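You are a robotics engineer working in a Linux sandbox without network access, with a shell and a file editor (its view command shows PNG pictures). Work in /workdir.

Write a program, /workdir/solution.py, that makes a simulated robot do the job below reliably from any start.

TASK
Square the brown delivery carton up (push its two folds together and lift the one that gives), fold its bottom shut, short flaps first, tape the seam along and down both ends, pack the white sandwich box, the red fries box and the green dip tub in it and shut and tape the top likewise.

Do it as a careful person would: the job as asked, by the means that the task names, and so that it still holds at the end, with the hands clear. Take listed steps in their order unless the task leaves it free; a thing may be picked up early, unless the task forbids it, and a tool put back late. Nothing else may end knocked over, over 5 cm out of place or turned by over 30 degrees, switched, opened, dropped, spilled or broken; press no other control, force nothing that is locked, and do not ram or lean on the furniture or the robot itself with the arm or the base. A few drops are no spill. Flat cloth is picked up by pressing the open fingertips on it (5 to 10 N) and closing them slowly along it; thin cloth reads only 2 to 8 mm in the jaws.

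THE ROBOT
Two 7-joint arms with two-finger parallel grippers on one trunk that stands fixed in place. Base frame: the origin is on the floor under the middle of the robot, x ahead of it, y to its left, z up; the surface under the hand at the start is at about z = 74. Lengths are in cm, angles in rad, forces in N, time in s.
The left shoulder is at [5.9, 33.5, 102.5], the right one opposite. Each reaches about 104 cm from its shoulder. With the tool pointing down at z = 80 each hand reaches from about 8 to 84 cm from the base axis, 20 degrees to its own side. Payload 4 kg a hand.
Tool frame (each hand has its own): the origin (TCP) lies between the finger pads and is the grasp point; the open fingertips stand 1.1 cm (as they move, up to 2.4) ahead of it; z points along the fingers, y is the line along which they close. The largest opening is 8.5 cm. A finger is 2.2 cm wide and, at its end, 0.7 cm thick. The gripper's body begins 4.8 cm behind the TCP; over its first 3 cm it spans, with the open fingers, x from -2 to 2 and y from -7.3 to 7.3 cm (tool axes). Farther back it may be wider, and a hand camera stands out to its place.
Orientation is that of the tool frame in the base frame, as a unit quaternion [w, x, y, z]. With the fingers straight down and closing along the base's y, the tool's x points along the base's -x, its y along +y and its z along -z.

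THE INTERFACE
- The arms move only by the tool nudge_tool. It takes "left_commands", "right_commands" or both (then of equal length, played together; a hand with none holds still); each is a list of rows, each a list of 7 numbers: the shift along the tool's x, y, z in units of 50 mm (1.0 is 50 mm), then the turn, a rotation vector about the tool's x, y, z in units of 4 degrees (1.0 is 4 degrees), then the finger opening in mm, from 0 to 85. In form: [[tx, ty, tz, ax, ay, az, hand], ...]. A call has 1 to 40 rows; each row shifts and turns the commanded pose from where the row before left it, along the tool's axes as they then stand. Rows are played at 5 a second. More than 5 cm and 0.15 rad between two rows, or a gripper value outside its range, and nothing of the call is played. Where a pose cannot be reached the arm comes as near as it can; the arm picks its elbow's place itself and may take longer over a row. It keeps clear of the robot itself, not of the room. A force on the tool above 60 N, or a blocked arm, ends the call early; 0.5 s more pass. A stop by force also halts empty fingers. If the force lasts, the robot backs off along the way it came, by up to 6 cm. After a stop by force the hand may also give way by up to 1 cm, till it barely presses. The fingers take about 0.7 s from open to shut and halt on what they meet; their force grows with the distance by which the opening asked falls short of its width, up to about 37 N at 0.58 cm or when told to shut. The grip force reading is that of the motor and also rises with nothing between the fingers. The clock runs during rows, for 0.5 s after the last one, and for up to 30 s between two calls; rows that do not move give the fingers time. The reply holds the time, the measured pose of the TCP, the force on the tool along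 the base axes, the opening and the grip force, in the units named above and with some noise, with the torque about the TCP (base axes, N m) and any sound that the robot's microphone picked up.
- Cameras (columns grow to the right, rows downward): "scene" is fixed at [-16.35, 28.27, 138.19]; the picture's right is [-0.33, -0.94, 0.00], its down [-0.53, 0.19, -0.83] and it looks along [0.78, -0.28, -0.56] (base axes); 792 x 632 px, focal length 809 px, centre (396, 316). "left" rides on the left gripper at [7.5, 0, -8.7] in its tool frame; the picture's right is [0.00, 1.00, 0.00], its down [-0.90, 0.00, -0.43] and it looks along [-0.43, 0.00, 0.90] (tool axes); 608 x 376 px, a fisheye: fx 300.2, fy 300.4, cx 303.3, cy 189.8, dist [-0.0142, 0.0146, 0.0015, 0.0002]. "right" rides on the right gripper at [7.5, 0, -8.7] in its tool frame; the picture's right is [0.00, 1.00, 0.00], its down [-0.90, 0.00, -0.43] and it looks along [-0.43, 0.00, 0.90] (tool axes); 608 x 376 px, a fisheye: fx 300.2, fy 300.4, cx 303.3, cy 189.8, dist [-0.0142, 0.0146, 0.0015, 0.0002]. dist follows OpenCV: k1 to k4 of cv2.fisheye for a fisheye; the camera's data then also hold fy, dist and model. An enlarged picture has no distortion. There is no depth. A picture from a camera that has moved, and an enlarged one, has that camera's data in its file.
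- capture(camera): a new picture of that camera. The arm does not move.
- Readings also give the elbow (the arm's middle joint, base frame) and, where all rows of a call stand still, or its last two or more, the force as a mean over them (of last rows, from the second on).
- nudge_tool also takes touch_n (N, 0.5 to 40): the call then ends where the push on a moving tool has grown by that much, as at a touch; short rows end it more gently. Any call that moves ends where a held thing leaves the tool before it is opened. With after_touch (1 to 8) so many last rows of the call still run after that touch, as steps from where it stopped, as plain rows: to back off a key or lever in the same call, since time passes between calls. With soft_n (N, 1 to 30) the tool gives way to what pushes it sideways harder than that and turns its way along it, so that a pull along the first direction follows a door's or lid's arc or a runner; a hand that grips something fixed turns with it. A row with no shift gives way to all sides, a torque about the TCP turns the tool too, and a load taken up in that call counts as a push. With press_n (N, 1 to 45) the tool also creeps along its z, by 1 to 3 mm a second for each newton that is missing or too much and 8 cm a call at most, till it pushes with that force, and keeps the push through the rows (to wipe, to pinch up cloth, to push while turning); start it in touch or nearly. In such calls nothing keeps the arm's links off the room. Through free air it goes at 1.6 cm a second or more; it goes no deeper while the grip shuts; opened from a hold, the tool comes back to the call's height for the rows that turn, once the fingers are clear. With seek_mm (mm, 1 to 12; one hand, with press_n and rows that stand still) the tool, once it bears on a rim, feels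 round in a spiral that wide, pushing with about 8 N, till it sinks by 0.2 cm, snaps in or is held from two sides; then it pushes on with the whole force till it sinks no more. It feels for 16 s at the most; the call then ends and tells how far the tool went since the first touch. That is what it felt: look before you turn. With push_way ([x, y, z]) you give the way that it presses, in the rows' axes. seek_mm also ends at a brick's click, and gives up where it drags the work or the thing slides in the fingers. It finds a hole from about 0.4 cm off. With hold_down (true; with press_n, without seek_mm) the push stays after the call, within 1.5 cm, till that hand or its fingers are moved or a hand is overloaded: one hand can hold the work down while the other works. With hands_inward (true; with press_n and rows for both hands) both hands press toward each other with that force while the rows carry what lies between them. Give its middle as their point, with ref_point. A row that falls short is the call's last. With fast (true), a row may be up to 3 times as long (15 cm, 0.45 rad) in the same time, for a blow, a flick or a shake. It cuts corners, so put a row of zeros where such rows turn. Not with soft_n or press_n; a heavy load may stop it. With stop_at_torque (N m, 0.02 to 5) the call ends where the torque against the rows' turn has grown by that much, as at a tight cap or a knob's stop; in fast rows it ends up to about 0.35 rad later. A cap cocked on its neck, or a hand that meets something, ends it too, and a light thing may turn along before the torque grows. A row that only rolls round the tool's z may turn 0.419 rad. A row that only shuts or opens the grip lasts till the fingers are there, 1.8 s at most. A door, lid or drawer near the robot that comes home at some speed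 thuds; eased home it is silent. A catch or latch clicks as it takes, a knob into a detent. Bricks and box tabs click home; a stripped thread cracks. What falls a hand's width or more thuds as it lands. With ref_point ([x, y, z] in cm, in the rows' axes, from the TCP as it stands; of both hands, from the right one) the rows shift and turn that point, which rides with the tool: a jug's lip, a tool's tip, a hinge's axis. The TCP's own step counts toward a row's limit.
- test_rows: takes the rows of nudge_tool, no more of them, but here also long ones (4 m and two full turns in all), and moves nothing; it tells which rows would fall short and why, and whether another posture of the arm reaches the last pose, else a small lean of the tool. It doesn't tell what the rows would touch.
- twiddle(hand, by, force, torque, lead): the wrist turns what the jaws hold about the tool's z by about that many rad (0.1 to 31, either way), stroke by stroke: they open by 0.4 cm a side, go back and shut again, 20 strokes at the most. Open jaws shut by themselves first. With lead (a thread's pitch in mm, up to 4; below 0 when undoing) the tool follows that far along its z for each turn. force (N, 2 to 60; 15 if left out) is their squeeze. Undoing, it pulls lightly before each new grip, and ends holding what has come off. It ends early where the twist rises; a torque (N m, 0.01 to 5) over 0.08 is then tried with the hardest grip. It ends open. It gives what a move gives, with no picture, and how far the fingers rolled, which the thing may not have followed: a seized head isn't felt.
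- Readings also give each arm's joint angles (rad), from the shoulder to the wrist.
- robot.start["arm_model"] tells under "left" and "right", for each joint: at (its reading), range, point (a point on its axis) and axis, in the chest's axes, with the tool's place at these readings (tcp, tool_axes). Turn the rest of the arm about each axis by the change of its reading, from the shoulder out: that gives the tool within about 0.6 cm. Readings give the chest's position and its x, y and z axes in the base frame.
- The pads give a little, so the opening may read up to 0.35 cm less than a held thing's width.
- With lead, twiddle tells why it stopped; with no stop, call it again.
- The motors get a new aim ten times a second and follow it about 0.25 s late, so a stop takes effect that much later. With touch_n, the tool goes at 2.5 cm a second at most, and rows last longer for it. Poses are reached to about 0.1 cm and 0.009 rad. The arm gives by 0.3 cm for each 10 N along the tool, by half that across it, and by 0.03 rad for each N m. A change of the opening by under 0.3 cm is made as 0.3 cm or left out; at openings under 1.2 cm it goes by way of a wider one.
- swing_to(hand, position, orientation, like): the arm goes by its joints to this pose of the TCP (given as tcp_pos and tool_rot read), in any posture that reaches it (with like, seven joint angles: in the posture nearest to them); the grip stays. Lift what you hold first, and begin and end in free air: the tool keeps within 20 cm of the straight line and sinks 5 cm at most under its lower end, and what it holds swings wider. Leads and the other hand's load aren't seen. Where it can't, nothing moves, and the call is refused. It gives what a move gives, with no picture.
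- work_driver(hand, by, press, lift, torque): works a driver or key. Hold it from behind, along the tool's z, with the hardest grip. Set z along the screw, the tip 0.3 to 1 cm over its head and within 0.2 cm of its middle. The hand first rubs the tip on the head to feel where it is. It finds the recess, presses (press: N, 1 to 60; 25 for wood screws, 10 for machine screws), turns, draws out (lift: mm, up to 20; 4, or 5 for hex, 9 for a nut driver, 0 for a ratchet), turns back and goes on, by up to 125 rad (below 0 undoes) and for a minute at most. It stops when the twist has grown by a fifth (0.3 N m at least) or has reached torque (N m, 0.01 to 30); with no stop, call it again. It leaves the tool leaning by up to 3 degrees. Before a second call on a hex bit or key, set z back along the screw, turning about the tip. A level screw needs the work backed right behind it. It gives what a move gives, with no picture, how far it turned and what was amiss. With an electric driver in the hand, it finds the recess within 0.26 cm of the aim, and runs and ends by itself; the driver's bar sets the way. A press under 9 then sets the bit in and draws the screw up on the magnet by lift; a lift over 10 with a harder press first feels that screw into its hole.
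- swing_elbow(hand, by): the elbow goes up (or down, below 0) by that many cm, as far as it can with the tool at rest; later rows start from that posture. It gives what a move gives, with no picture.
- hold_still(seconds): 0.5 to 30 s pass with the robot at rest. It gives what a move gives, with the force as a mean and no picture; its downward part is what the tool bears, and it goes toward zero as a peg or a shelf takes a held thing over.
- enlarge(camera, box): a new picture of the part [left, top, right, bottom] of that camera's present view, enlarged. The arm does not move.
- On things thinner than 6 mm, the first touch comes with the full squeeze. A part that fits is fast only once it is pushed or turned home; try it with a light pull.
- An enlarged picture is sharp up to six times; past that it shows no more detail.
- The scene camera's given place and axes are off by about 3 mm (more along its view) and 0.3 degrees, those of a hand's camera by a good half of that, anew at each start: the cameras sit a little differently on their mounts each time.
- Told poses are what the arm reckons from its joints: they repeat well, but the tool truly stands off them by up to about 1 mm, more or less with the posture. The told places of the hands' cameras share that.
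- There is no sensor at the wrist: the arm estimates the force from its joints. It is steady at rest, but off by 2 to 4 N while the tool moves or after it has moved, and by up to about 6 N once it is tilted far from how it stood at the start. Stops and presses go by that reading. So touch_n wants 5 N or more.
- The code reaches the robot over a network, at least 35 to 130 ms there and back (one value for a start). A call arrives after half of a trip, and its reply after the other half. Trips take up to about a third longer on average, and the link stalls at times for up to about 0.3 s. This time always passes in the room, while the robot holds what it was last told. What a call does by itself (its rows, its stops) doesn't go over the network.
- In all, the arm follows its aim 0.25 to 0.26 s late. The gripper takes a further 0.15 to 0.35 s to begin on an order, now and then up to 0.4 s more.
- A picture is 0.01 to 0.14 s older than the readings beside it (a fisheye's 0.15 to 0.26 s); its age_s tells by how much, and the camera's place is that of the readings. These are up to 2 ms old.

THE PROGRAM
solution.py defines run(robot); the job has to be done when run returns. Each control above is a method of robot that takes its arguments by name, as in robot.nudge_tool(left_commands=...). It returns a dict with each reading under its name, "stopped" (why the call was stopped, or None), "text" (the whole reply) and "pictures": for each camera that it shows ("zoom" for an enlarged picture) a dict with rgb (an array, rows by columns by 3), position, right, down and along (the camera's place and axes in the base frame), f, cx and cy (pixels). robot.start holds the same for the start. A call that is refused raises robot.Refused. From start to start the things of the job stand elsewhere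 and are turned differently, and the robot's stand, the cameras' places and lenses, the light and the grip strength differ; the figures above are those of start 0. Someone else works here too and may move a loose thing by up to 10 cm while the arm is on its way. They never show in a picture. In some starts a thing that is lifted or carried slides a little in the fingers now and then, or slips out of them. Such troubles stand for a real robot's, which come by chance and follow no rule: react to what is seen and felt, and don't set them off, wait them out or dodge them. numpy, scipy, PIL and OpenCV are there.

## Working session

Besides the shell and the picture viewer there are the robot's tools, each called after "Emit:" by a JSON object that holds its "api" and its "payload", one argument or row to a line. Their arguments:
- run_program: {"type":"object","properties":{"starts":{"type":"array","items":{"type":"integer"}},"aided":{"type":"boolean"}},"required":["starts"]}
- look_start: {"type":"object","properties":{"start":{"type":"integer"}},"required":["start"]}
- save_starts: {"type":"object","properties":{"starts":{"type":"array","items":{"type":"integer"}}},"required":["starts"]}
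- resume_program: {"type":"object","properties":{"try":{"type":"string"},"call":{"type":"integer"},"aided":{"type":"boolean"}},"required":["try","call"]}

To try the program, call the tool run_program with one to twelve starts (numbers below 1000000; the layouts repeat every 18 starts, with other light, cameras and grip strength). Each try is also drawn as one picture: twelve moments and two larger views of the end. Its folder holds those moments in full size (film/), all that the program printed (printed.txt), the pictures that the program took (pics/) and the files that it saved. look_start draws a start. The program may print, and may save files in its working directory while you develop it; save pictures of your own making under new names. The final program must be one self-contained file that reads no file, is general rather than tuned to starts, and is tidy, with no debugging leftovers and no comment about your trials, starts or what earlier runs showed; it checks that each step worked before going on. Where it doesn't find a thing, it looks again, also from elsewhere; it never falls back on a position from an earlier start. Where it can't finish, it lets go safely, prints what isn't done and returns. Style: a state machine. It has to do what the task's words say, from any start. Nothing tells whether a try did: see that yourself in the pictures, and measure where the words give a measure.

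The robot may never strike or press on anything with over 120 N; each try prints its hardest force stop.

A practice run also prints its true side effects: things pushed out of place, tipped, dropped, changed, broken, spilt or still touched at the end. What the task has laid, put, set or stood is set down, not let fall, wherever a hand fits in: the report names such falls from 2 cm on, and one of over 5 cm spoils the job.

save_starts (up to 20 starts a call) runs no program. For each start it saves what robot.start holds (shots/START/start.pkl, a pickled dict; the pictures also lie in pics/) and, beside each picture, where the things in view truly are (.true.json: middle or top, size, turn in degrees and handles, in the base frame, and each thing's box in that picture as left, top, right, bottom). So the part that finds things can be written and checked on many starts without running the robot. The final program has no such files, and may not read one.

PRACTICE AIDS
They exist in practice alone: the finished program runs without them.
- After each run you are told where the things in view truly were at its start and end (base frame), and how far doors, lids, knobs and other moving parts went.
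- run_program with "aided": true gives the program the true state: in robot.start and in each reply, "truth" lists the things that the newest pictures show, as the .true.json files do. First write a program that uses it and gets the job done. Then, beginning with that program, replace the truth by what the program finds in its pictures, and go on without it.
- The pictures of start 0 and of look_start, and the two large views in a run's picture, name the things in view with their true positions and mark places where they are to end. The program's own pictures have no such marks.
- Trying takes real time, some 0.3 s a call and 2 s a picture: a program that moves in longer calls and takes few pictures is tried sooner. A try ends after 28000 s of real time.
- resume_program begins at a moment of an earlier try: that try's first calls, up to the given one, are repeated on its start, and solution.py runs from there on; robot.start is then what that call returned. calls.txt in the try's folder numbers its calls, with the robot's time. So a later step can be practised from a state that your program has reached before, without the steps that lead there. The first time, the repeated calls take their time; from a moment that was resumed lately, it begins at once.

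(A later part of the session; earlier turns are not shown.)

```bash
cd /workdir && cat src/40_poses*
```

```text
# ---------------------------------------------------------------- tool poses, in the carton's axes

def fingertips(axes, point, corner):
    """Shut fingers with one corner or edge of their end at the point."""
    return Pose(point - axes @ vec(1.1 * corner[0], 0.7 * corner[1], 2.3), axes, 0)


def pushing(axes, point, push):
    """Shut fingers with the part of their end that leads a push at the point."""
    return fingertips(axes, point, np.clip(8 * push @ axes, -1, 1))


def at_fold(side, x, z, lean, tilt=25):
    """A fingertip's corner against the left (-1) or right (1) end of the carton as it is squared."""
    return fingertips(rot(X, tilt) @ rot(Y, side * lean) @ aimed(-Z, Y), vec(x, 0, z), (-1, -side))


def fold_posture(flat):
    """Lean and tilt with which the right hand reaches the flat's right fold."""
    postures = [(10, 25), (10, 35), (10, 45), (6, 45), (2, 45), (-3, 45), (-3, 52)]
    return next((p for p in postures if stretch('right', flat @ at_fold(1, 31, 4, *p)) < REACH - 1), postures[-1])


def at_left_wall(angle):
    """A fingertip low on the left wall of the lying carton, whose walls stand at the angle."""
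    c, s = cos_sin(angle)
    return at_fold(-1, -12 + 4 * c - 0.4 * s, 0.4 + 4 * s + 0.4 * c, np.interp(angle, [90, 135], [45, 70]))


def at_right_wall(angle, tilt):
    c, s = cos_sin(angle)
    return at_fold(1, 12 + 15.2 * c + 0.4 * s, 0.4 + 15.2 * s - 0.4 * c, 16, tilt)


def least_tilt(box, pose, reach=REACH - 3):
    """The least tilt toward the robot with which the right arm reaches a pose."""
    return next((tilt for tilt in range(25, 60, 5) if stretch('right', box @ pose(tilt)) < reach), 60)


def turner(middle, roll, gap):
    """Both left fingertips on the left wall, the hand rolled toward the robot about the carton's length."""
    c, s = cos_sin(55)
    inward = rot(X, roll) @ -Z
    axes = aimed(c * X + s * inward, -X)
    return Pose(middle - (HALF_LENGTH + gap) * X - axes @ vec(-1.1, 0, 1.87), axes, 60)


def pivot(middle, tilt, gap):
    """One right fingertip's corner on the right wall, for the carton to turn about."""
    axes = rot(X, tilt) @ rot(Y, 28) @ aimed(-Z, X) @ rot(Z, 12)
    return pushing(axes, middle + (HALF_LENGTH + gap) * X, -X)


def at_short_flap(side, deck, angle):
    """Shut fingers behind a short flap that is folded in by the angle."""
    c, s = cos_sin(angle)
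    along, push = vec(-side * s, 0, c), vec(-side * c, 0, -s)
    lean, tilt = np.interp(angle, [0, 60, 130], [12, 18, 12]), np.interp(angle, [0, 90], [28, 17])
    axes = rot(X, tilt) @ rot(Y, side * lean) @ aimed(-Z, X)
    return pushing(axes, vec(side * 12.15, 1.2, deck - 0.6) + 6.3 * along - 0.2 * push, push)


def on_short_flaps(deck, height):
    """Open fingers with a tip over each short flap, beside the far wall."""
    axes = rot(X, 12) @ aimed(-Z, Y)
    return Pose(vec(0, 5.7, deck + height) - 1.1 * axes[:, 2], axes, 85)


def at_long_flap(side, deck, angle, grip, back=0.0):
    """Fingers astride the left end of the near (-1) or far (1) long flap, folded in by the angle."""
    c, s = cos_sin(angle)
    along = vec(0, -side * s, c)
    place = vec(-11.8 - back, side * 8.7, deck - 0.2) + 6.6 * along
    return Pose(place, aimed(X - 0.27 * along, along), grip)


def on_long_flaps(deck, height, grip=80):
    """Open fingers with a tip over each long flap."""
    axes = rot(Y, -40) @ aimed(-Z, X)
    return Pose(vec(-5.5, 0, deck + height) - axes @ vec(-1.1, 0, 1.3), axes, grip)


def beside_seam(deck, height):
    """Shut fingers on the far flap, out of the tape gun's way."""
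    axes = rot(Z, -32) @ rot(Y, -47) @ aimed(-Z, X)
    return pushing(axes, vec(-6.5, 6.2, deck + height), -Z)


def watching(hand, deck):
    """A camera on the carton from beyond the hand's end of it."""
    if hand == 'left':
        return Pose(vec(-23, -2, deck + 7), aimed(vec(1, 0.1, -0.4), Z), 85)
    return Pose(vec(18, -5, deck + 12), rot(X, 25) @ rot(Y, 20) @ aimed(-Z, X), 85)


def overlooking(hand, point):
    """In the base's axes: a camera high over the point."""
    return within_reach(hand, Pose(vec(point[0] - 6, point[1], TABLE + 36), rot(Y, -30) @ aimed(-Z, X), 85))


def parked(hand):
    """In the base's axes: a hand out of the other's way."""
    return Pose(vec(42, -48 * SIDE[hand], TABLE + 36), rot(Y, -15) @ aimed(-Z, X))


def taping(x, z, lean):
    """The gun over the seam with its roller at the place, the handle leaning leftward by the angle."""
    axes = rot(Y, -lean) @ np.column_stack([-Z, X, -Y])
    return Pose(vec(x, 0, z) - axes @ ROLLER, axes)


def gun_grip(skew=0.0):
    """The tool on the handle, in the gun's axes."""
    return Pose(GUN_GRIP, rot(Z, skew) @ aimed(X - Z, -X))


def upending(lying, upright, room):
    """The tool's way from the lying gun to the upright one: a low half roll, made where there is room for it."""
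    balls = placed(thing_balls(GUN), gun_grip().inverse())

    def low(pose):
        height = (pose @ gun_grip().inverse()).point([ROLLER, 0 * X])[:, 2].min() - TABLE
        return within_reach('right', pose.moved((7 - height) * Z), LADEN)

    def way(detour):
        half = Pose((lying.p + upright.p) / 2 + detour, upright.R @ rot(Z, 90))
        return [low(a.toward(b, share)) for a, b in ((lying, half), (half, upright)) for share in (0.25, 0.5, 0.75, 1)][:-1]

    def cost(detour):
        swept = np.vstack([placed(balls, pose) for pose in way(detour)])
        return np.sum(excess(2.5 + swept[:, 3] - room(swept[:, :3])) ** 2) + 0.1 * detour @ detour

    return [lying, *way(min((vec(x, y, 0) for x, y in product(range(-12, 13, 3), repeat=2)), key=cost)), upright]


def gun_skew(gun):
    """The least skew of the fingers on the handle with which the right arm reaches it."""
    return min(range(-39, 40, 3), key=lambda skew: abs(skew) + 20 * excess(stretch('right', gun @ gun_grip(skew)) - REACH - 1))


def gun_rest(home):
    """The place nearest to the gun's own at which the right arm can lay it down."""
    def cost(place):
        distance, angle = place.gap(home)
        return distance ** 2 + (angle / 6) ** 2 + 30 * excess(stretch('right', place @ gun_grip()) - REACH - 0.5)

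    middle = vec(-3.65, -0.9, 0)
    return min((home @ Pose(middle + vec(x, y, 0) - rot(Z, turn) @ middle, rot(Z, turn))
                for x, y, turn in product(range(-4, 5), range(-4, 5), range(-24, 25, 3)) if x * x + y * y <= 16), key=cost)


def food_grip(name, pitch, roll=0.0, skew=0.0, along=0.0):
    """The tool on a piece of food, in its axes: origin under its middle, x along its length."""
    return Pose(vec(along, 0, SIZE[name][2] - 0.8), rot(Z, skew) @ rot(X, roll) @ rot(Y, -pitch) @ aimed(-Z, X))


def over(tool, height):
    """The tool raised in the plane between its fingers."""
    return tool.moved(height * unit(Z - tool.R[2, 1] * tool.R[:, 1]))


def key_poses(turns):
    """The poses that stretch the arms most while the carton stands with one of its ends up."""
    deck, middle = MIDDLE[turns] + 5.3, vec(0, 0, MIDDLE[turns])
    poses = [('left', turner(middle, -30, 3)), ('left', at_short_flap(-1, deck, 130)),
             ('left', at_long_flap(1, deck, 0, 0)), ('left', at_long_flap(-1, deck, 0, 0, 7)),
             ('left', on_long_flaps(deck, 8)), ('left', beside_seam(deck, 3)),
             ('right', pivot(middle, 35, 3)), ('right', at_short_flap(1, deck, -20)),
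             ('right', on_short_flaps(deck, 8))]
    poses += [('right', taping(x, deck + z, lean) @ gun_grip()) for x, z, lean in ((16, -2, -32), (-14, -6, 58))]
    if turns == UPRIGHT:
        poses.append(('right', Pose(vec(4, -1, deck + 10), rot(X, 8) @ aimed(-Z, Y))))
    return poses


class Bench:
    """The free part of the table, and the choice of places on it."""

    SPOTS = [vec(-23.5, y, 0) for y in (-3, 1, 5, 9)]   # beside the carton, for handing food on

    def __init__(self, flat, edge, gun, food):
        self.flat, self.edge, self.gun = flat, edge, gun
        points = np.array([place.p for place in food.values()])
        row = np.linalg.svd(points[:, :2] - points[:, :2].mean(0))[2][0]
        self.board = Pose.on_table(*points[:, :2].mean(0), heading(row))

    def room(self, points):
        """Clearance from the table's edge, from the board, from the leaflet and from the hand on the gun."""
        return np.minimum.reduce([self.edge.local(points)[..., 1], self.off_board(points), 18.5 - self.flat.local(points)[..., 1],
                                  outside(self.gun.local(points) - GUN_GRIP, 25, 14)])

    def off_board(self, points):
        return outside(self.board.local(points), 14.3, 9.3)

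    def leaflet(self, points):
        """Distance of points from the space behind the flat, where the leaflet leans."""
        x, y, z = self.flat.local(points).T
        return np.maximum.reduce([0.55 * z - 0.83 * (y - 18.5), z - 27, np.abs(x - 9) - 24])

    def squaring_shift(self, flat):
        """How far the flat has to go to the right for the left hand to keep off the board."""
        hand = np.array([vec(x, y, 0) for x in range(-26, -11, 2) for y in (-9, -4, 2)])
        for shift in range(0, 10):
            if self.off_board(flat.point(hand + shift * X)).min() > 0:
                return shift
        return 10

    def work_place(self, turns, food, with_spot=False):
        """Where the carton stands best for both arms."""
        x, y, yaw = (a.ravel() for a in np.meshgrid(np.arange(40., 80), np.arange(-40., 15), np.arange(-110., -20, 3)))
        c, s = cos_sin(yaw)

        def at(p):
            return np.stack([x + c * p[0] - s * p[1], y + s * p[0] + c * p[1], np.full_like(x, TABLE + p[2])], -1)

        def tightest(middle, half_x, half_y):
            ring = [middle + vec(i * half_x, j * half_y, 0) for i, j in product((-1, 0, 1), repeat=2) if i or j]
            return np.min([self.room(at(point)) for point in ring], 0)

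        cost = 0.002 * (yaw + 65) ** 2 + 3 * excess(3.5 - tightest(0 * X, HALF_LENGTH, HALF_WIDTH)) ** 2
        for hand, pose in key_poses(turns):
            own, other = (np.linalg.norm(at(pose.wrist) - SHOULDER[h], axis=1)
                          for h in (HANDS if hand == 'left' else HANDS[::-1]))
            cost += 0.1 * excess(own - 62) ** 2 + 2 * excess(own - 68) ** 2
            cost += 0.3 * excess(34 - own) ** 2 + 0.3 * excess(28 - other) ** 2
        deck = MIDDLE[turns] + 5.3
        left, right = (at(pose.wrist) - SHOULDER['left'] for pose in (beside_seam(deck, 0), taping(-14, deck - 5, 58) @ gun_grip()))
        cost += 0.15 * excess(12 - np.cross(right, left)[:, 2] / np.hypot(*left.T[:2])) ** 2
        for place in food.values():
            dx, dy = place.p[0] - x, place.p[1] - y
            distance = outside(np.stack([c * dx + s * dy, c * dy - s * dx], -1), HALF_LENGTH, HALF_WIDTH)
            cost += excess(14 - distance) ** 2
        if with_spot:
            cost += 2 * excess(2.5 - np.max([tightest(spot, 2.8, 6.8) for spot in self.SPOTS], 0)) ** 2
        best = cost.argmin()
        return Pose.on_table(x[best], y[best], yaw[best])

    def spot(self, box):
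        """The freest place beside the carton for a piece of food, its length across the carton."""
        ring = np.array([vec(2.8 * i, 6.8 * j, 0) for i, j in product((-1, 0, 1), repeat=2)])
        best = max(self.SPOTS, key=lambda spot: min(self.room(box.point(spot + ring)).min(), 4) - 0.02 * abs(spot[1]))
        return box @ Pose(best, rot(Z, 90))


def crowded(flat, food):
    """Whether food stands where the left hand's knuckle goes as the flat is squared."""
    knuckle = flat.point(vec(-19.5, -2.5, 0))
    return any(outside(place.local(knuckle), SIZE[name][0] / 2, SIZE[name][1] / 2) < 2 for name, place in food.items())


def berths(name, held, packed):
    """In the carton's axes: where a piece of food is lowered and let go, beside the others or else on top."""
    axes = rot(Z, 0 if name == TUB else 90)
    knuckles = (Pose(0 * X, axes) @ held).point([vec(0, y, z) for y in (-7.1, 7.1) for z in (-4, -9)])[:, 0]

    def berth(x, y=0.0):
        return Pose(vec(np.clip(x, -11.5 - knuckles.min(), 11.5 - knuckles.max()), y, FLOOR), axes)

    for lowered, final in STOWAGE[name]:
        under = [place for other, place in packed.items()
                 if abs(place.p[0] - berth(lowered).p[0]) < np.abs(place.R[0]) @ SIZE[other] / 2 + 3.0]
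        if not under:
            return berth(lowered), berth(final)
    return [berth(under[0].p[0], np.clip(under[0].p[1], -1, 1))] * 2


def awkwardness(hand, tool, box):
    """What a tool pose costs in reach, in roll of the wrist and in nearness to the carton."""
    body = np.array([vec(9.8, 0, -8.4), vec(-5.4, 0, -10), vec(0, 7.4, -5), vec(0, -7.4, -5), vec(-4.5, 0, -18)])
    reach = stretch(hand, tool.moved(2 * Z))
    spin = abs(wrap(tool.yaw - heading(tool.wrist - SHOULDER[hand])))
    crowding = excess(2.5 - outside(box.local(tool.point(body)), HALF_LENGTH, HALF_WIDTH).min())
    beyond = excess(reach - REACH - 2 * (hand == 'left')) + excess(FOLDED - reach) + excess(spin - 145)
    return 0.03 * spin + 8 * crowding + excess(reach - 66) ** 2 / 2 + excess(36 - reach) + (1000 + beyond) * (beyond > 0)


FINGERS = np.vstack([np.linspace(vec(x, side * a, b), vec(x, side * c, d), 5) for x, side in product((-1.3, 1.3), (-1, 1))
                     for a, b, c, d in ((4.6, 1.3, 4.9, -2), (4.9, -2, 7.3, -3.6), (7.4, -4.2, 7.5, -8.5))])


def jostling(tool, food):
    """How deep the backs of the open fingers would reach into pieces of food."""
    depths = [0.0]
    for name, place in food.items():
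        (length, width, height), points = SIZE[name], place.local(tool.point(FINGERS))
        depths.append(np.minimum(-outside(points, length / 2, width / 2), height - points[:, 2]).max() + 0.3)
    return max(depths)


def choose_grip(hand, name, food, box):
    """The most upright grip that is free, as the food's place (turned to suit) and the tool on it; or None.

    The right hand has only those grips with which it fits into the carton."""
    if name == TUB:
        grips = [(pitch, 0, 0, 0) for pitch in ([36] if hand == 'right' else [15, 25, 36, 45])]
    elif hand == 'right':
        grips = [(pitch, roll, 0, min(0.18 * pitch - 2.2, 0)) for pitch, roll in product(range(0, 16, 5), range(-8, 9, 4))]
    else:
        grips = list(product(range(0, 41, 10), range(-24, 25, 3), (0, -8, 8), (0, -2.5, -4.5)))
    options, others = [], {other: place for other, place in food.items() if other != name}
    for turn, (pitch, roll, skew, along) in product(range(0, 360, 15 if name == TUB else 180), grips):
        turned, grip = food[name] @ Pose(0 * X, rot(Z, turn)), food_grip(name, pitch, roll, skew, along)
        cost = 0.3 * abs(pitch - 5) + abs(roll) + 0.6 * abs(skew) + abs(along) + awkwardness(hand, turned @ grip, box)
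        if cost < 1000:
            options.append((cost + 100 * jostling(turned @ grip, others), turned, grip))
    return min(options, key=lambda option: option[0])[1:] if options else None
```

```bash
cd /workdir && cat src/50_job*
```

```text
# --------------------------------------------------------------------------------------------- job

class Roller:
    """The tape gun's roller on one face of the carton. A spot is its x, the gun's lean and its height over the top."""

    def __init__(self, job, spot, push):
        self.job, self.spot, self.push = job, spot, push
        self.unloaded = job.arms.force('right')
        self.land()

    def load(self):
        return (self.unloaded - self.job.arms.force('right')) @ self.job.box.R @ self.push

    def overloaded(self):
        return self.load() > 14 or self.job.arms.width('right') > HANDLE + 0.12

    def land(self):
        """Go on toward the card till tape is heard to come off, or the roller bears on it."""
        for _ in range(14):
            self.job.lead(step=0.5, hold=2, right=self.job.roller(self.spot))
            if self.load() > 8 or self.overloaded():
                return
            self.spot = self.spot + 0.25 * self.push
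            if 'rip' in self.job.arms.heard:
                return
        raise Trouble('the roller does not meet the carton')

    def roll(self, *strokes):
        """Roll on by strokes, pressing just so hard that tape comes off in each."""
        for stroke in strokes:
            self.job.lead(step=0.6, hold=2, right=self.job.roller(self.spot, self.spot + stroke))
            self.spot = self.spot + stroke
            if self.overloaded():
                self.spot = self.spot - 0.2 * self.push
            elif 'rip' not in self.job.arms.heard:
                self.spot = self.spot + 0.25 * self.push
                self.land()

    def lift(self, *offsets, to):
        """Leave the face and go round the corner."""
        self.job.lead(step=0.7, turn=5, hold=2, right=self.job.roller(*(self.spot + offset for offset in offsets), to))


class Job:
    """The state machine. Each state does one step, checks it and returns the next state."""

    ATTEMPTS = 4
    COURSE = [(23, -10, -TAIL), (13, -32, -TAIL), (11, 8, 1), (-12, 28, 1), (-13, 58, -TAIL)]     # of the roller, in short

    def __init__(self, robot):
        self.robot = robot
        self.arms = Arms(robot, self.clearance)
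        self.eyes = Eyes(robot, self.arms)
        self.box, self.shape = None, Shape(LYING, shear=FLAT)
        self.bench = self.work = self.gun = self.gun_home = None
        self.food, self.packed = {}, {}     # places outside the carton and in it
        self.rolled, self.taped = False, set()
        self.setbacks = Counter()

    def run(self, state):
        while state:
            try:
                state = state()
            except (Trouble, self.robot.Refused) as trouble:
                print(f'{state.__name__}: {trouble}')
                state = self.recover(state, trouble)

    def recover(self, state, trouble):
        """Get clear of everything; then try the step again, or give up."""
        step = state.__name__, self.shape.turns, len(self.food)
        self.setbacks[step] += 1
        if isinstance(trouble, Slip) and trouble.thing == GUN:
            self.gun = Pose.on_table(*trouble.place.p[:2], self.gun.yaw, GUN_HEIGHT)
        elif isinstance(trouble, Slip):
            self.food[trouble.thing] = Pose.on_table(*trouble.place.p[:2], trouble.place.yaw)
        try:
            self.back_off()
        except (Trouble, self.robot.Refused) as trouble:
            print(f'back_off: {trouble}')
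        if state == self.give_up:
            return None
        if self.setbacks[step] >= self.ATTEMPTS:
            return self.give_up
        if state in (self.fetch_gun, self.retrieve_gun, self.tape, self.return_gun):
            return self.return_gun if self.arms.carrying['right'] else self.fetch_gun
        if state == self.inspect:
            return self.inspect if self.rolled else self.fetch_gun
        return self.locate_food if isinstance(trouble, Slip) else state

    # ------------------------------------------------------------------------------------- helpers

    @property
    def deck(self):
        return MIDDLE[self.shape.turns] + 5.3

    def room(self, points):
        """How far points are from the carton and from the leaflet."""
        corners = np.vstack(carton_model(self.shape)['brown'])
        beyond = np.abs(self.box.local(points) - (corners.max(0) + corners.min(0)) / 2) - np.ptp(corners, axis=0) / 2
        carton = np.linalg.norm(excess(beyond), axis=1) + np.minimum(beyond.max(1), 0)
        return np.minimum(carton, self.bench.leaflet(points))

    def clearance(self, points):
        """The same, and from what lies low on the table or hangs high over it."""
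        height = points[:, 2] - TABLE
        return np.minimum.reduce([self.room(points) if self.bench else height - 27, height - 5, 78 - height])

    def lead(self, **order):
        """Arms.move with the ways given in the carton's axes."""
        for hand in set(HANDS) & set(order):
            order[hand] = [self.box @ pose for pose in listed(order[hand])]
        return self.arms.move(**order)

    def rise(self, *hands, height):
        """Lift hands that are lower to that height over the table."""
        aims = {hand: self.arms.aim[hand] for hand in hands if self.arms.aim[hand].p[2] < TABLE + height}
        if aims:
            self.arms.move(**{hand: [within_reach(hand, aim.moved(share * (TABLE + height - aim.p[2]) * Z), REACH - 1)
                                     for share in (0.5, 1)] for hand, aim in aims.items()})

    def back_off(self):
        arms = self.arms
        arms.settle(*HANDS)
        if self.gun_upright():
            self.rise('right', height=self.deck + 23)
            self.lead(right=self.roller((20, 0, 5)))
        for hand in HANDS:
            if not arms.carrying[hand]:
                arms.set_fingers(hand, min(85, 10 * arms.width(hand) + 10))
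                arms.shift(step=1, **{hand: -2.5 * arms.aim[hand].R[:, 2] + Z})
        self.rise(*(hand for hand in HANDS if arms.carrying[hand] != GUN), height=self.deck + 14)

    def close_in(self, name, place, find, ways, near=2.0):
        """Go to the start of the ways that suit a thing's place and look, till it is seen in that place."""
        for attempt in range(6):
            hovering = {hand: [within_reach(hand, way[0], REACH), *way[1:]] for hand, way in ways(place).items()}
            self.arms.travel(**hovering)
            seen = find(place)
            if seen and place.gap(seen)[0] < near and place.gap(seen)[1] < 4 * near:
                return seen
            place = seen or self.look_around(name, place, find, list(hovering))
            if name == CARTON:
                self.box = place
        raise Trouble(f'the {name} does not stay in one place')

    def look_around(self, name, place, find, hands):
        """Look for a thing again from higher up and from other sides."""
        for offset in (vec(-8, 0, 0), vec(-4, 9, 0), vec(-4, -9, 0)):
            self.arms.travel(**{hand: overlooking(hand, place.p + offset - 16 * SIDE[hand] * (len(hands) - 1) * Y) for hand in hands})
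            seen = find(place)
            if seen:
                return seen
        raise Trouble(f'the {name} is not to be seen')

    def find_carton(self, near=2.0, **ways):
        """Go to the start of ways given in the carton's axes and see where it stands."""
        self.box = self.close_in(CARTON, self.box, lambda guess: self.eyes.carton(guess, self.shape),
                                 lambda box: {hand: [box @ pose for pose in listed(way)] for hand, way in ways.items()}, near)

    def watch(self):
        """Turn both hands' cameras on the carton."""
        self.arms.travel(**{hand: within_reach(hand, self.box @ watching(hand, self.deck)) for hand in HANDS})

    def looks_like(self, *shapes):
        """Take on the likeliest of the shapes and tell if it is the first."""
        self.shape, self.box = self.eyes.likeliest(self.box, shapes)
        return self.shape == shapes[0]

    # ------------------------------------------------------------------------- finding and squaring

    def survey(self):
        found = self.eyes.survey()
        for places in ([(55, 22), (72, -40)], [(62, 10), (60, -52)], [(45, 34), (62, -18)], None):
            missing = [name for name in (CARTON, GUN, *SIZE) if name not in found]
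            if not missing:
                break
            if places is None:
                raise Trouble('not found: ' + ', '.join(missing))
            self.arms.travel(**{hand: overlooking(hand, place) for hand, place in zip(HANDS, places)})
            found = {**found, **self.eyes.survey()}
        self.box, self.gun = found.pop(CARTON), found.pop(GUN)
        self.food = {name: found[name] for name in SIZE}
        self.bench = Bench(self.box, self.eyes.table_edge(self.box), self.gun, self.food)
        return self.square

    def make_room(self):
        """Slide the flat to the right, for the left hand to fit in between it and the food."""
        tip = at_fold(-1, -10, 2.5, 12)
        self.find_carton(left=[tip.moved(8 * Z), tip])
        before = self.box
        self.lead(step=1.5, left=tip)
        self.lead(step=0.2, touch=7, left=tip.moved(-2.4 * Z))
        self.arms.shift(step=0.5, left=3.5 * before.R[:, 0])
        self.find_carton(near=5, left=tip.moved(vec(2, 0, 8)))
        if before.local(self.box.p)[0] < 1:
            raise Trouble('the flat does not slide')
        return self.square

    def square(self):
        """Push the folds together, lift the right one, and work the creases till the walls stay square."""
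        arms = self.arms
        self.looks_like(*(Shape(LYING, shear) for shear in (FLAT, 15, 30, 45, 60, 75, 90)))
        start = self.shape.shear
        if crowded(self.box, self.food):
            return self.make_room

        def plan(flat):
            shift = self.bench.squaring_shift(flat) * excess(1 - start / 60)
            return shift, *fold_posture(flat), least_tilt(flat, lambda tilt: at_right_wall(80, tilt).moved(vec(shift + 1, 0, 2)), REACH)

        def folds(angle, gap=0.0):
            c, s = cos_sin(angle)
            slid = shift * np.clip((angle - 25) / 65, 0, 1)
            push = np.interp(angle, [FLAT, 15, 30, 50, 90], [0.6, 1.2, 0.9, 0.3, 0])
            return (at_fold(-1, slid - 11.8 - gap, np.interp(angle, [FLAT, 40, 90], [0.42, 0.45, 0.9]),
                            np.interp(angle, [FLAT, 15, 40, 90], [12, 14, 16, 32])),
                    at_fold(1, slid + 12 + 17 * c - push + 1.3 * gap, 0.32 + 17 * s,
                            np.interp(angle, [15, 90], [lean, 16]), np.interp(angle, [30, 90], [tilt, wall_tilt])))

        shift, lean, tilt, wall_tilt = plan(self.box)
        left, right = folds(start, 1.5)
        self.find_carton(left=[left.moved(10 * Z), left, at_left_wall(135).moved(shift * X)],
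                         right=[right.moved(10 * Z), right, folds(90)[1]])
        shift, lean, tilt, wall_tilt = plan(self.box)
        left, right = folds(start, 1.5)
        self.lead(step=2, hold=1, left=[left.moved(2.5 * Z), left], right=[right.moved(2.5 * Z), right])
        left, right = folds(start)
        self.lead(step=0.3, left=left, right=right)
        for angles in ((15, 20), (25, 30), (35, 40), (45, 50), range(55, 91, 5)):
            way = [folds(angle) for angle in angles if angle > start]
            if way:
                self.lead(step=0.7, left=[pair[0] for pair in way], right=[pair[1] for pair in way])
                if arms.squeeze(self.box) > 32:
                    raise Trouble('the folds do not give')
        self.box, self.shape = self.box.moved(shift * self.box.R[:, 0]), Shape(LYING)
        self.lead(step=0.6, right=[at_right_wall(90, wall_tilt).moved(vec(1, 0, z)) for z in (1.5, 0)])
        angles = range(90, 136, 5)
        self.lead(step=0.8, left=[at_left_wall(a) for a in angles], right=[at_right_wall(a, wall_tilt) for a in angles])
        arms.wait(10)
        self.lead(step=1, right=[at_right_wall(angle, wall_tilt) for angle in range(130, 79, -10)])
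        self.lead(step=1.5, right=[at_right_wall(80, wall_tilt).moved(vec(1, 0, z)) for z in (0, 3)])
        self.watch()
        if not self.looks_like(*(Shape(LYING, shear) for shear in (90, 60, 30, FLAT))):
            raise Trouble('the carton does not stay square')
        self.work = self.bench.work_place(BOTTOM_UP, self.food)
        return self.turn

    # ------------------------------------------------------------------------------------- turning

    def turn(self):
        """Give the carton a quarter turn away from the robot, on its way to the work place."""
        before = self.shape
        self.carry(self.box.toward(self.work, 0.5) if before.turns == BOTTOM_UP else self.work, 90)
        if not self.looks_like(Shape(before.turns + 1), before):
            raise Trouble('the carton has not turned')
        return {BOTTOM_UP: self.fold_short, ON_ITS_SIDE: self.turn, UPRIGHT: self.pack}[self.shape.turns]

    def carry(self, goal, angle):
        """Take the carton between both hands and set it down at the goal, turned by 0 or 90 degrees."""
        turns = self.shape.turns
        heights = MIDDLE[turns], MIDDLE[turns + angle // 90]
        offset = {ON_ITS_SIDE: -2 * Y, UPRIGHT: 2 * Z}.get(turns, 0 * Z)

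        def hands(box, *stages):
            """Both ways through stages of share of the way, lift and gap."""
            tilts = [least_tilt(place, lambda tilt: pivot((height + 4) * Z, tilt, 3)) for place, height in zip((box, goal), heights)]
            ways = {'left': [], 'right': []}
            for share, lift, gap in stages:
                c, s = cos_sin(share * angle)
                middle = (heights[0] * c + heights[1] * s + lift) * Z + rot(X, -share * angle) @ offset
                place = box.toward(goal, share)
                ways['left'].append(place @ turner(middle, 15 + angle * (0.5 - share), gap))
                ways['right'].append(place @ pivot(middle, tilts[0] + share * (tilts[1] - tilts[0]), gap))
            return ways

        def go(*stages, **order):
            self.arms.move(**hands(self.box, *stages), **order)

        aloft = [(share, 1.2 if angle else 2, -0.5) for share in np.linspace(0, 1, 13)]
        self.box = self.close_in(CARTON, self.box, lambda guess: self.eyes.carton(guess, self.shape),
                                 lambda box: hands(box, (0, 4, 5), *aloft[::3], (1, 4, 5)))
        go((0, 0, 2), step=2)
        go((0, 0, -0.5), step=0.4, hold=3)
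        if self.arms.spread(self.box) < 0.2:
            go((0, 0, 4), step=1)
            raise Trouble('the hands do not feel the carton')
        go(*aloft, step=1, turn=4)
        go((1, 0.1, -0.5), step=0.3, hold=2)
        go((1, 0.1, 1), step=0.4)
        go((1, 0.1, 4), (1, 4, 5), step=2, hold=1)
        self.box = goal

    def put_right(self):
        """Carry the carton back to the work place if it has left it. Tells whether it had."""
        distance, angle = self.box.gap(self.work)
        if distance > 4 or angle > 12:
            self.carry(self.work, 0)
            return True
        return False

    # ------------------------------------------------------------------------------------- folding

    def fold_short(self):
        """Press both short flaps in past level, so that they stay nearly flat."""
        deck, deepest = self.deck, 130 if self.shape.turns == BOTTOM_UP else 120

        def flaps(angles, shift=0 * X):
            return {hand: [at_short_flap(SIDE[hand], deck, angle).moved(shift * vec(SIDE[hand], 1, 1)) for angle in angles]
                    for hand in HANDS}

        hovers = flaps([-20], vec(2, 0, 5))
        self.find_carton(**{hand: hovers[hand] + way for hand, way in flaps([0, 60, deepest]).items()})
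        if self.put_right():
            return self.fold_short
        self.lead(step=2, **flaps([-20]))
        self.lead(step=1, **flaps(range(-10, deepest + 1, 10)))
        self.arms.wait(10)
        self.lead(step=1.2, **flaps(range(deepest - 10, 49, -10)))
        self.lead(step=2, **{hand: way + hovers[hand] for hand, way in flaps([20], 2 * Z).items()})
        self.watch()
        if not self.looks_like(self.shape._replace(short=77), self.shape._replace(short=20)):
            raise Trouble('the short flaps do not stay down')
        return self.fold_long

    def fold_long(self):
        """Crease the next long flap over the short ones, which the right hand holds down for the first."""
        arms, deck = self.arms, self.deck
        side, name = (-1, 'near') if self.shape.near < 30 else (1, 'far')
        rest = getattr(self.shape, name)

        def flap(angles, grip=0, back=0.0):
            return [at_long_flap(side, deck, angle, grip, back) for angle in angles]

        holder = [on_short_flaps(deck, height) for height in (12, 3, -1.5)] if side < 0 else watching('right', deck)
        self.find_carton(left=flap([rest], 40, 7) + flap([rest, 75]), right=holder)
        if self.put_right():
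            return self.fold_long
        self.lead(step=2, left=flap([rest], 40, 7) + flap([rest], 40))
        arms.set_fingers('left', 0)
        if not 0.1 < arms.width('left') < 0.9:
            raise Trouble(f'the fingers missed the {name} flap')
        if side < 0:
            self.lead(step=1.5, hold=2, right=holder)
        self.lead(left=flap(range(rest + 5, 46, 5)))
        if side < 0:
            self.lead(step=2, right=[holder[0], holder[0].moved(12 * X)])
        self.lead(left=flap(range(50, 76, 5)))
        arms.wait(8)
        self.lead(left=flap(range(70, 39, -5)))
        arms.set_fingers('left', 30)
        self.lead(hold=1, left=flap([40], 40, 7))
        if not self.looks_like(self.shape._replace(**{name: 38}), self.shape._replace(**{name: 5})):
            raise Trouble(f'the {name} flap has sprung back')
        return self.fold_long if self.shape.far < 30 else self.fetch_gun

    # -------------------------------------------------------------------------------------- taping

    def fetch_gun(self):
        arms = self.arms

        def way(gun):
            skew = gun_skew(gun)
            grip = (gun @ gun_grip(skew)).opened(55 + 0.6 * abs(skew))
            upright = [self.box @ taping(x, self.deck + z, lean) @ gun_grip() for x, lean, z in self.COURSE]
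            lifted = within_reach('right', grip.moved(3 * Z), LADEN)
            return {'right': [grip.moved(height * Z) for height in (7, 4, 0)] + upending(lifted, upright[0], self.room) + upright}

        self.gun = self.close_in(GUN, self.gun, self.eyes.gun, way)
        self.gun_home = self.gun_home or self.gun
        arms.move(step=2, hold=1, right=way(self.gun)['right'][1:3])
        arms.set_fingers('right', 0)
        if abs(arms.width('right') - HANDLE) > 0.25:
            arms.set_fingers('right', 70)
            raise Trouble('the fingers missed the handle')
        arms.carrying['right'], arms.held['right'] = GUN, gun_grip()
        arms.move(step=0.7, right=[within_reach('right', arms.aim['right'].moved(lift * Z), LADEN) for lift in (1, 3)])
        return self.return_gun if self.rolled else self.tape

    def retrieve_gun(self):
        pass

    def gun_upright(self):
        return self.arms.carrying['right'] == GUN and (self.arms.aim['right'] @ self.arms.held['right'].inverse()).R[2, 2] < 0.5

    def roller(self, *spots):
        """The tool's poses for spots of the gun's roller: its x, the gun's lean, its height over the carton's top."""
        return [taping(x, self.deck + z, lean) @ self.arms.held['right'] for x, lean, z in spots]

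    def tape(self):
        """Hold the long flaps shut and roll the tape up the right end, along the seam and down the left end."""
        arms, deck = self.arms, self.deck
        arms.move(right=upending(arms.aim['right'], self.box @ self.roller(self.COURSE[0])[0], self.room))
        self.find_carton(left=[on_long_flaps(deck, 12), on_long_flaps(deck, 0), beside_seam(deck, 0)])
        self.lead(step=2, left=[on_long_flaps(deck, 12), on_long_flaps(deck, 7)])
        self.lead(step=1, left=on_long_flaps(deck, 0))
        self.lead(step=0.4, hold=3, left=on_long_flaps(deck, -2.2))

        self.lead(step=1.5, hold=2, right=self.roller((19, -32, -TAIL), (15.5, -32, -TAIL)))
        roller = Roller(self, vec(14.5, -32, -TAIL), -X)
        roller.roll(*[(0, 0, TAIL / 2 - 0.1)] * 2)
        roller.lift((1.5, 7, 0.4), (1.5, 22, 2.8), to=(11.4, 8, 2.6))
        roller = Roller(self, vec(11.4, 8, 2), -Z)
        roller.roll(*[(-2.8, 0, 0)] * 3)
        self.lead(step=0.7, left=on_long_flaps(deck, 2, 85))
        self.lead(left=[on_long_flaps(deck, 3, 0).moved(-3 * X), beside_seam(deck, 3)])
        self.lead(step=0.5, hold=3, left=[beside_seam(deck, 0), beside_seam(deck, -1.5)])
        roller.roll(*[(-3, 4, 0)] * 5)
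        roller.lift((-0.4, 2, 1.3), (-3, 12, 1.1), to=(-15.2, 58, -1))
        roller = Roller(self, vec(-14.5, 58, -1), X)
        roller.roll(*[(0, 0, 0.5 - TAIL / 2)] * 2)
        self.cut_tape(roller.spot)

        self.shape, self.rolled = Shape(self.shape.turns, short=90, near=90, far=90), True
        self.lead(step=1, left=beside_seam(deck, 4))
        self.lead(left=beside_seam(deck, 8).moved(-10 * X))
        return self.return_gun

    def cut_tape(self, spot):
        """Lean the blade onto the tape, then take the gun back over the carton."""
        for lean in (49, 45, 41, 37, 33):
            self.lead(turn=2, hold=2, right=self.roller((spot[0], lean, spot[2])))
            if self.arms.heard.endswith('snap'):
                break
        self.lead(step=0.7, right=self.roller((-16.5, lean, spot[2])))
        self.lead(right=self.roller((-17, 24, 4), (20, 0, 5)))

    def return_gun(self):
        arms = self.arms
        self.gun = gun_rest(self.gun_home)
        if self.gun_upright():
            lifted = within_reach('right', (self.gun @ gun_grip()).moved(4 * Z), LADEN)
            arms.move(right=upending(lifted, self.box @ self.roller(self.COURSE[0])[0], self.room)[::-1])
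        self.set_down('right', self.gun, 4)
        if not self.eyes.gun(self.gun):
            raise Trouble('the tape gun is not lying in its place')
        return self.inspect

    def inspect(self):
        """See that the flaps are shut and that the tape runs along the seam and down both ends."""
        self.watch()
        turns = self.shape.turns
        shut = self.looks_like(Shape(turns, short=90, near=90, far=90), Shape(turns, short=77, near=38, far=38))
        self.rolled = False
        if not shut or not self.eyes.taped(self.box, self.deck):
            raise Trouble('the tape does not cover the seam and both ends')
        self.taped.add(turns)
        if turns == UPRIGHT:
            return self.finish
        far = not all(choose_grip('right', name, self.food, self.box) for name in self.food)
        self.work = self.bench.work_place(UPRIGHT, self.food, far)
        return self.turn

    # ------------------------------------------------------------------------------------- packing

    def pack(self):
        """Put the next piece of food in; the left hand passes on what the right cannot reach."""
        arms, name = self.arms, next(iter(self.food))
        self.put_back()
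        self.put_right()
        if not choose_grip('right', name, self.food, self.box):
            self.pass_on(name)
        self.park('left')
        self.pick('right', name)
        lowered, final = (berth @ arms.held['right'] for berth in berths(name, arms.held['right'], self.packed))
        self.find_carton(right=[lowered.moved(21 * Z), lowered])
        self.lead(step=1.5, right=[lowered.moved(21 * Z), lowered.moved(7 * Z)])
        if not self.lead(step=0.5, touch=8, right=lowered.moved(0.5 * Z)):
            self.lead(step=0.4, hold=2, right=[final.moved(0.5 * Z), final])
        place = arms.pose('right') @ arms.held['right'].inverse()
        if place.p[2] - TABLE + SIZE[name][2] > self.deck - 0.5:
            raise Trouble(f'the {name} does not go in')
        self.release('right')
        self.food[name] = Pose.on_table(*place.p[:2], place.yaw, place.p[2] - TABLE)
        arms.move(step=2, hold=1, right=arms.aim['right'].moved((TABLE + 22 - place.p[2]) * Z))
        return self.locate_food

    def locate_food(self):
        """See whether the piece of food that was held last lies in the carton, or where else."""
        name = next(iter(self.food))
        guess, find = self.food[name], lambda place: self.eyes.food(name, place)
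        hand = min(HANDS, key=lambda hand: self.arms.pose(hand).gap(guess)[0])
        seen = self.food[name] = find(guess) or self.look_around(name, guess, find, [hand])
        if outside(self.box.local(seen.p), HALF_LENGTH, HALF_WIDTH) < -1.5:
            self.packed[name] = self.box.inverse() @ self.food.pop(name)
        elif self.bench.off_board(seen.p) < 0:
            self.food[name] = Pose.on_table(*seen.p[:2], seen.yaw, BOARD)
        return self.pack if self.food else self.fold_short

    def park(self, hand):
        self.arms.travel(**{hand: parked(hand)})

    def pass_on(self, name):
        arms = self.arms
        arms.travel(right=within_reach('right', self.box @ watching('right', self.deck)))
        self.pick('left', name, 8)
        spot = self.bench.spot(self.box)
        turns = range(0, 360, 15) if name == TUB else (0, 180)
        spot = min((spot @ Pose(0 * X, rot(Z, turn)) for turn in turns),
                   key=lambda place: awkwardness('left', place @ arms.held['left'], self.box))
        self.set_down('left', spot)
        self.food[name] = spot

    def pick(self, hand, name, lift=22):
        arms = self.arms

        def grip(place):
            self.food[name] = place
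            choice = choose_grip(hand, name, self.food, self.box)
            if not choice:
                raise Trouble(f'the {hand} hand does not reach the {name}')
            return choice

        def way(place):
            turned, held = grip(place)
            return {hand: [over(turned @ held, height).opened(78) for height in (8, 0)]}

        self.food[name], held = grip(self.close_in(name, self.food[name], lambda guess: self.eyes.food(name, guess), way))
        tool = self.food[name] @ held
        arms.travel(**{hand: [over(tool, 5), tool]})
        if arms.move(step=0.5, hold=1, touch=7, **{hand: tool}):
            raise Trouble(f'the fingers do not get down round the {name}')
        if not arms.grasp(hand, SIZE[name][1], 5):
            arms.set_fingers(hand, 78)
            raise Trouble(f'the fingers missed the {name}')
        arms.carrying[hand], arms.held[hand] = name, held
        arms.shift(step=0.7, **{hand: 2 * Z})
        self.rise(hand, height=tool.p[2] - TABLE + lift)

    def set_down(self, hand, place, height=7):
        """Put what a hand carries at the place and lift the hand off it."""
        arms = self.arms
        tool, reach = place @ arms.held[hand], LADEN if arms.carrying[hand] == GUN else REACH
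        arms.travel(**{hand: [within_reach(hand, tool.moved(height * Z), reach), tool]})
        arms.move(step=1.2, **{hand: within_reach(hand, tool.moved(3 * Z), reach)})
        arms.move(step=0.5, hold=2, touch=12, **{hand: [tool.moved(0.8 * Z), tool.moved(0.4 * Z), tool]})
        self.release(hand)
        tool = arms.aim[hand]
        arms.move(step=1.5, hold=1, **{hand: [over(tool, 3), within_reach(hand, over(tool, 7), REACH)]})

    def put_back(self):
        """Set down what the hands hold where it came from."""
        for hand, thing in self.arms.carrying.items():
            if thing:
                self.set_down(hand, gun_rest(self.gun_home) if thing == GUN else self.food[thing])

    def release(self, hand):
        self.arms.carrying[hand] = None
        self.arms.set_fingers(hand, max(50, 10 * self.arms.width(hand) + 8))

    # -------------------------------------------------------------------------------------- ending

    def finish(self):
        self.arms.travel(**{hand: parked(hand) for hand in HANDS})
        print('The carton is packed and taped.')

    def give_up(self):
        """Set down what the hands hold and tell what is left to do."""
        steps = {'squaring the carton': self.work, 'taping its bottom': BOTTOM_UP in self.taped,
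                 'packing it': self.bench and not self.food, 'taping its top': UPRIGHT in self.taped}
        print('Not done: ' + (', '.join(step for step, done in steps.items() if not done) or 'tidying up'))
        self.put_back()


def run(robot):
    job = Job(robot)
    job.run(job.survey)
```

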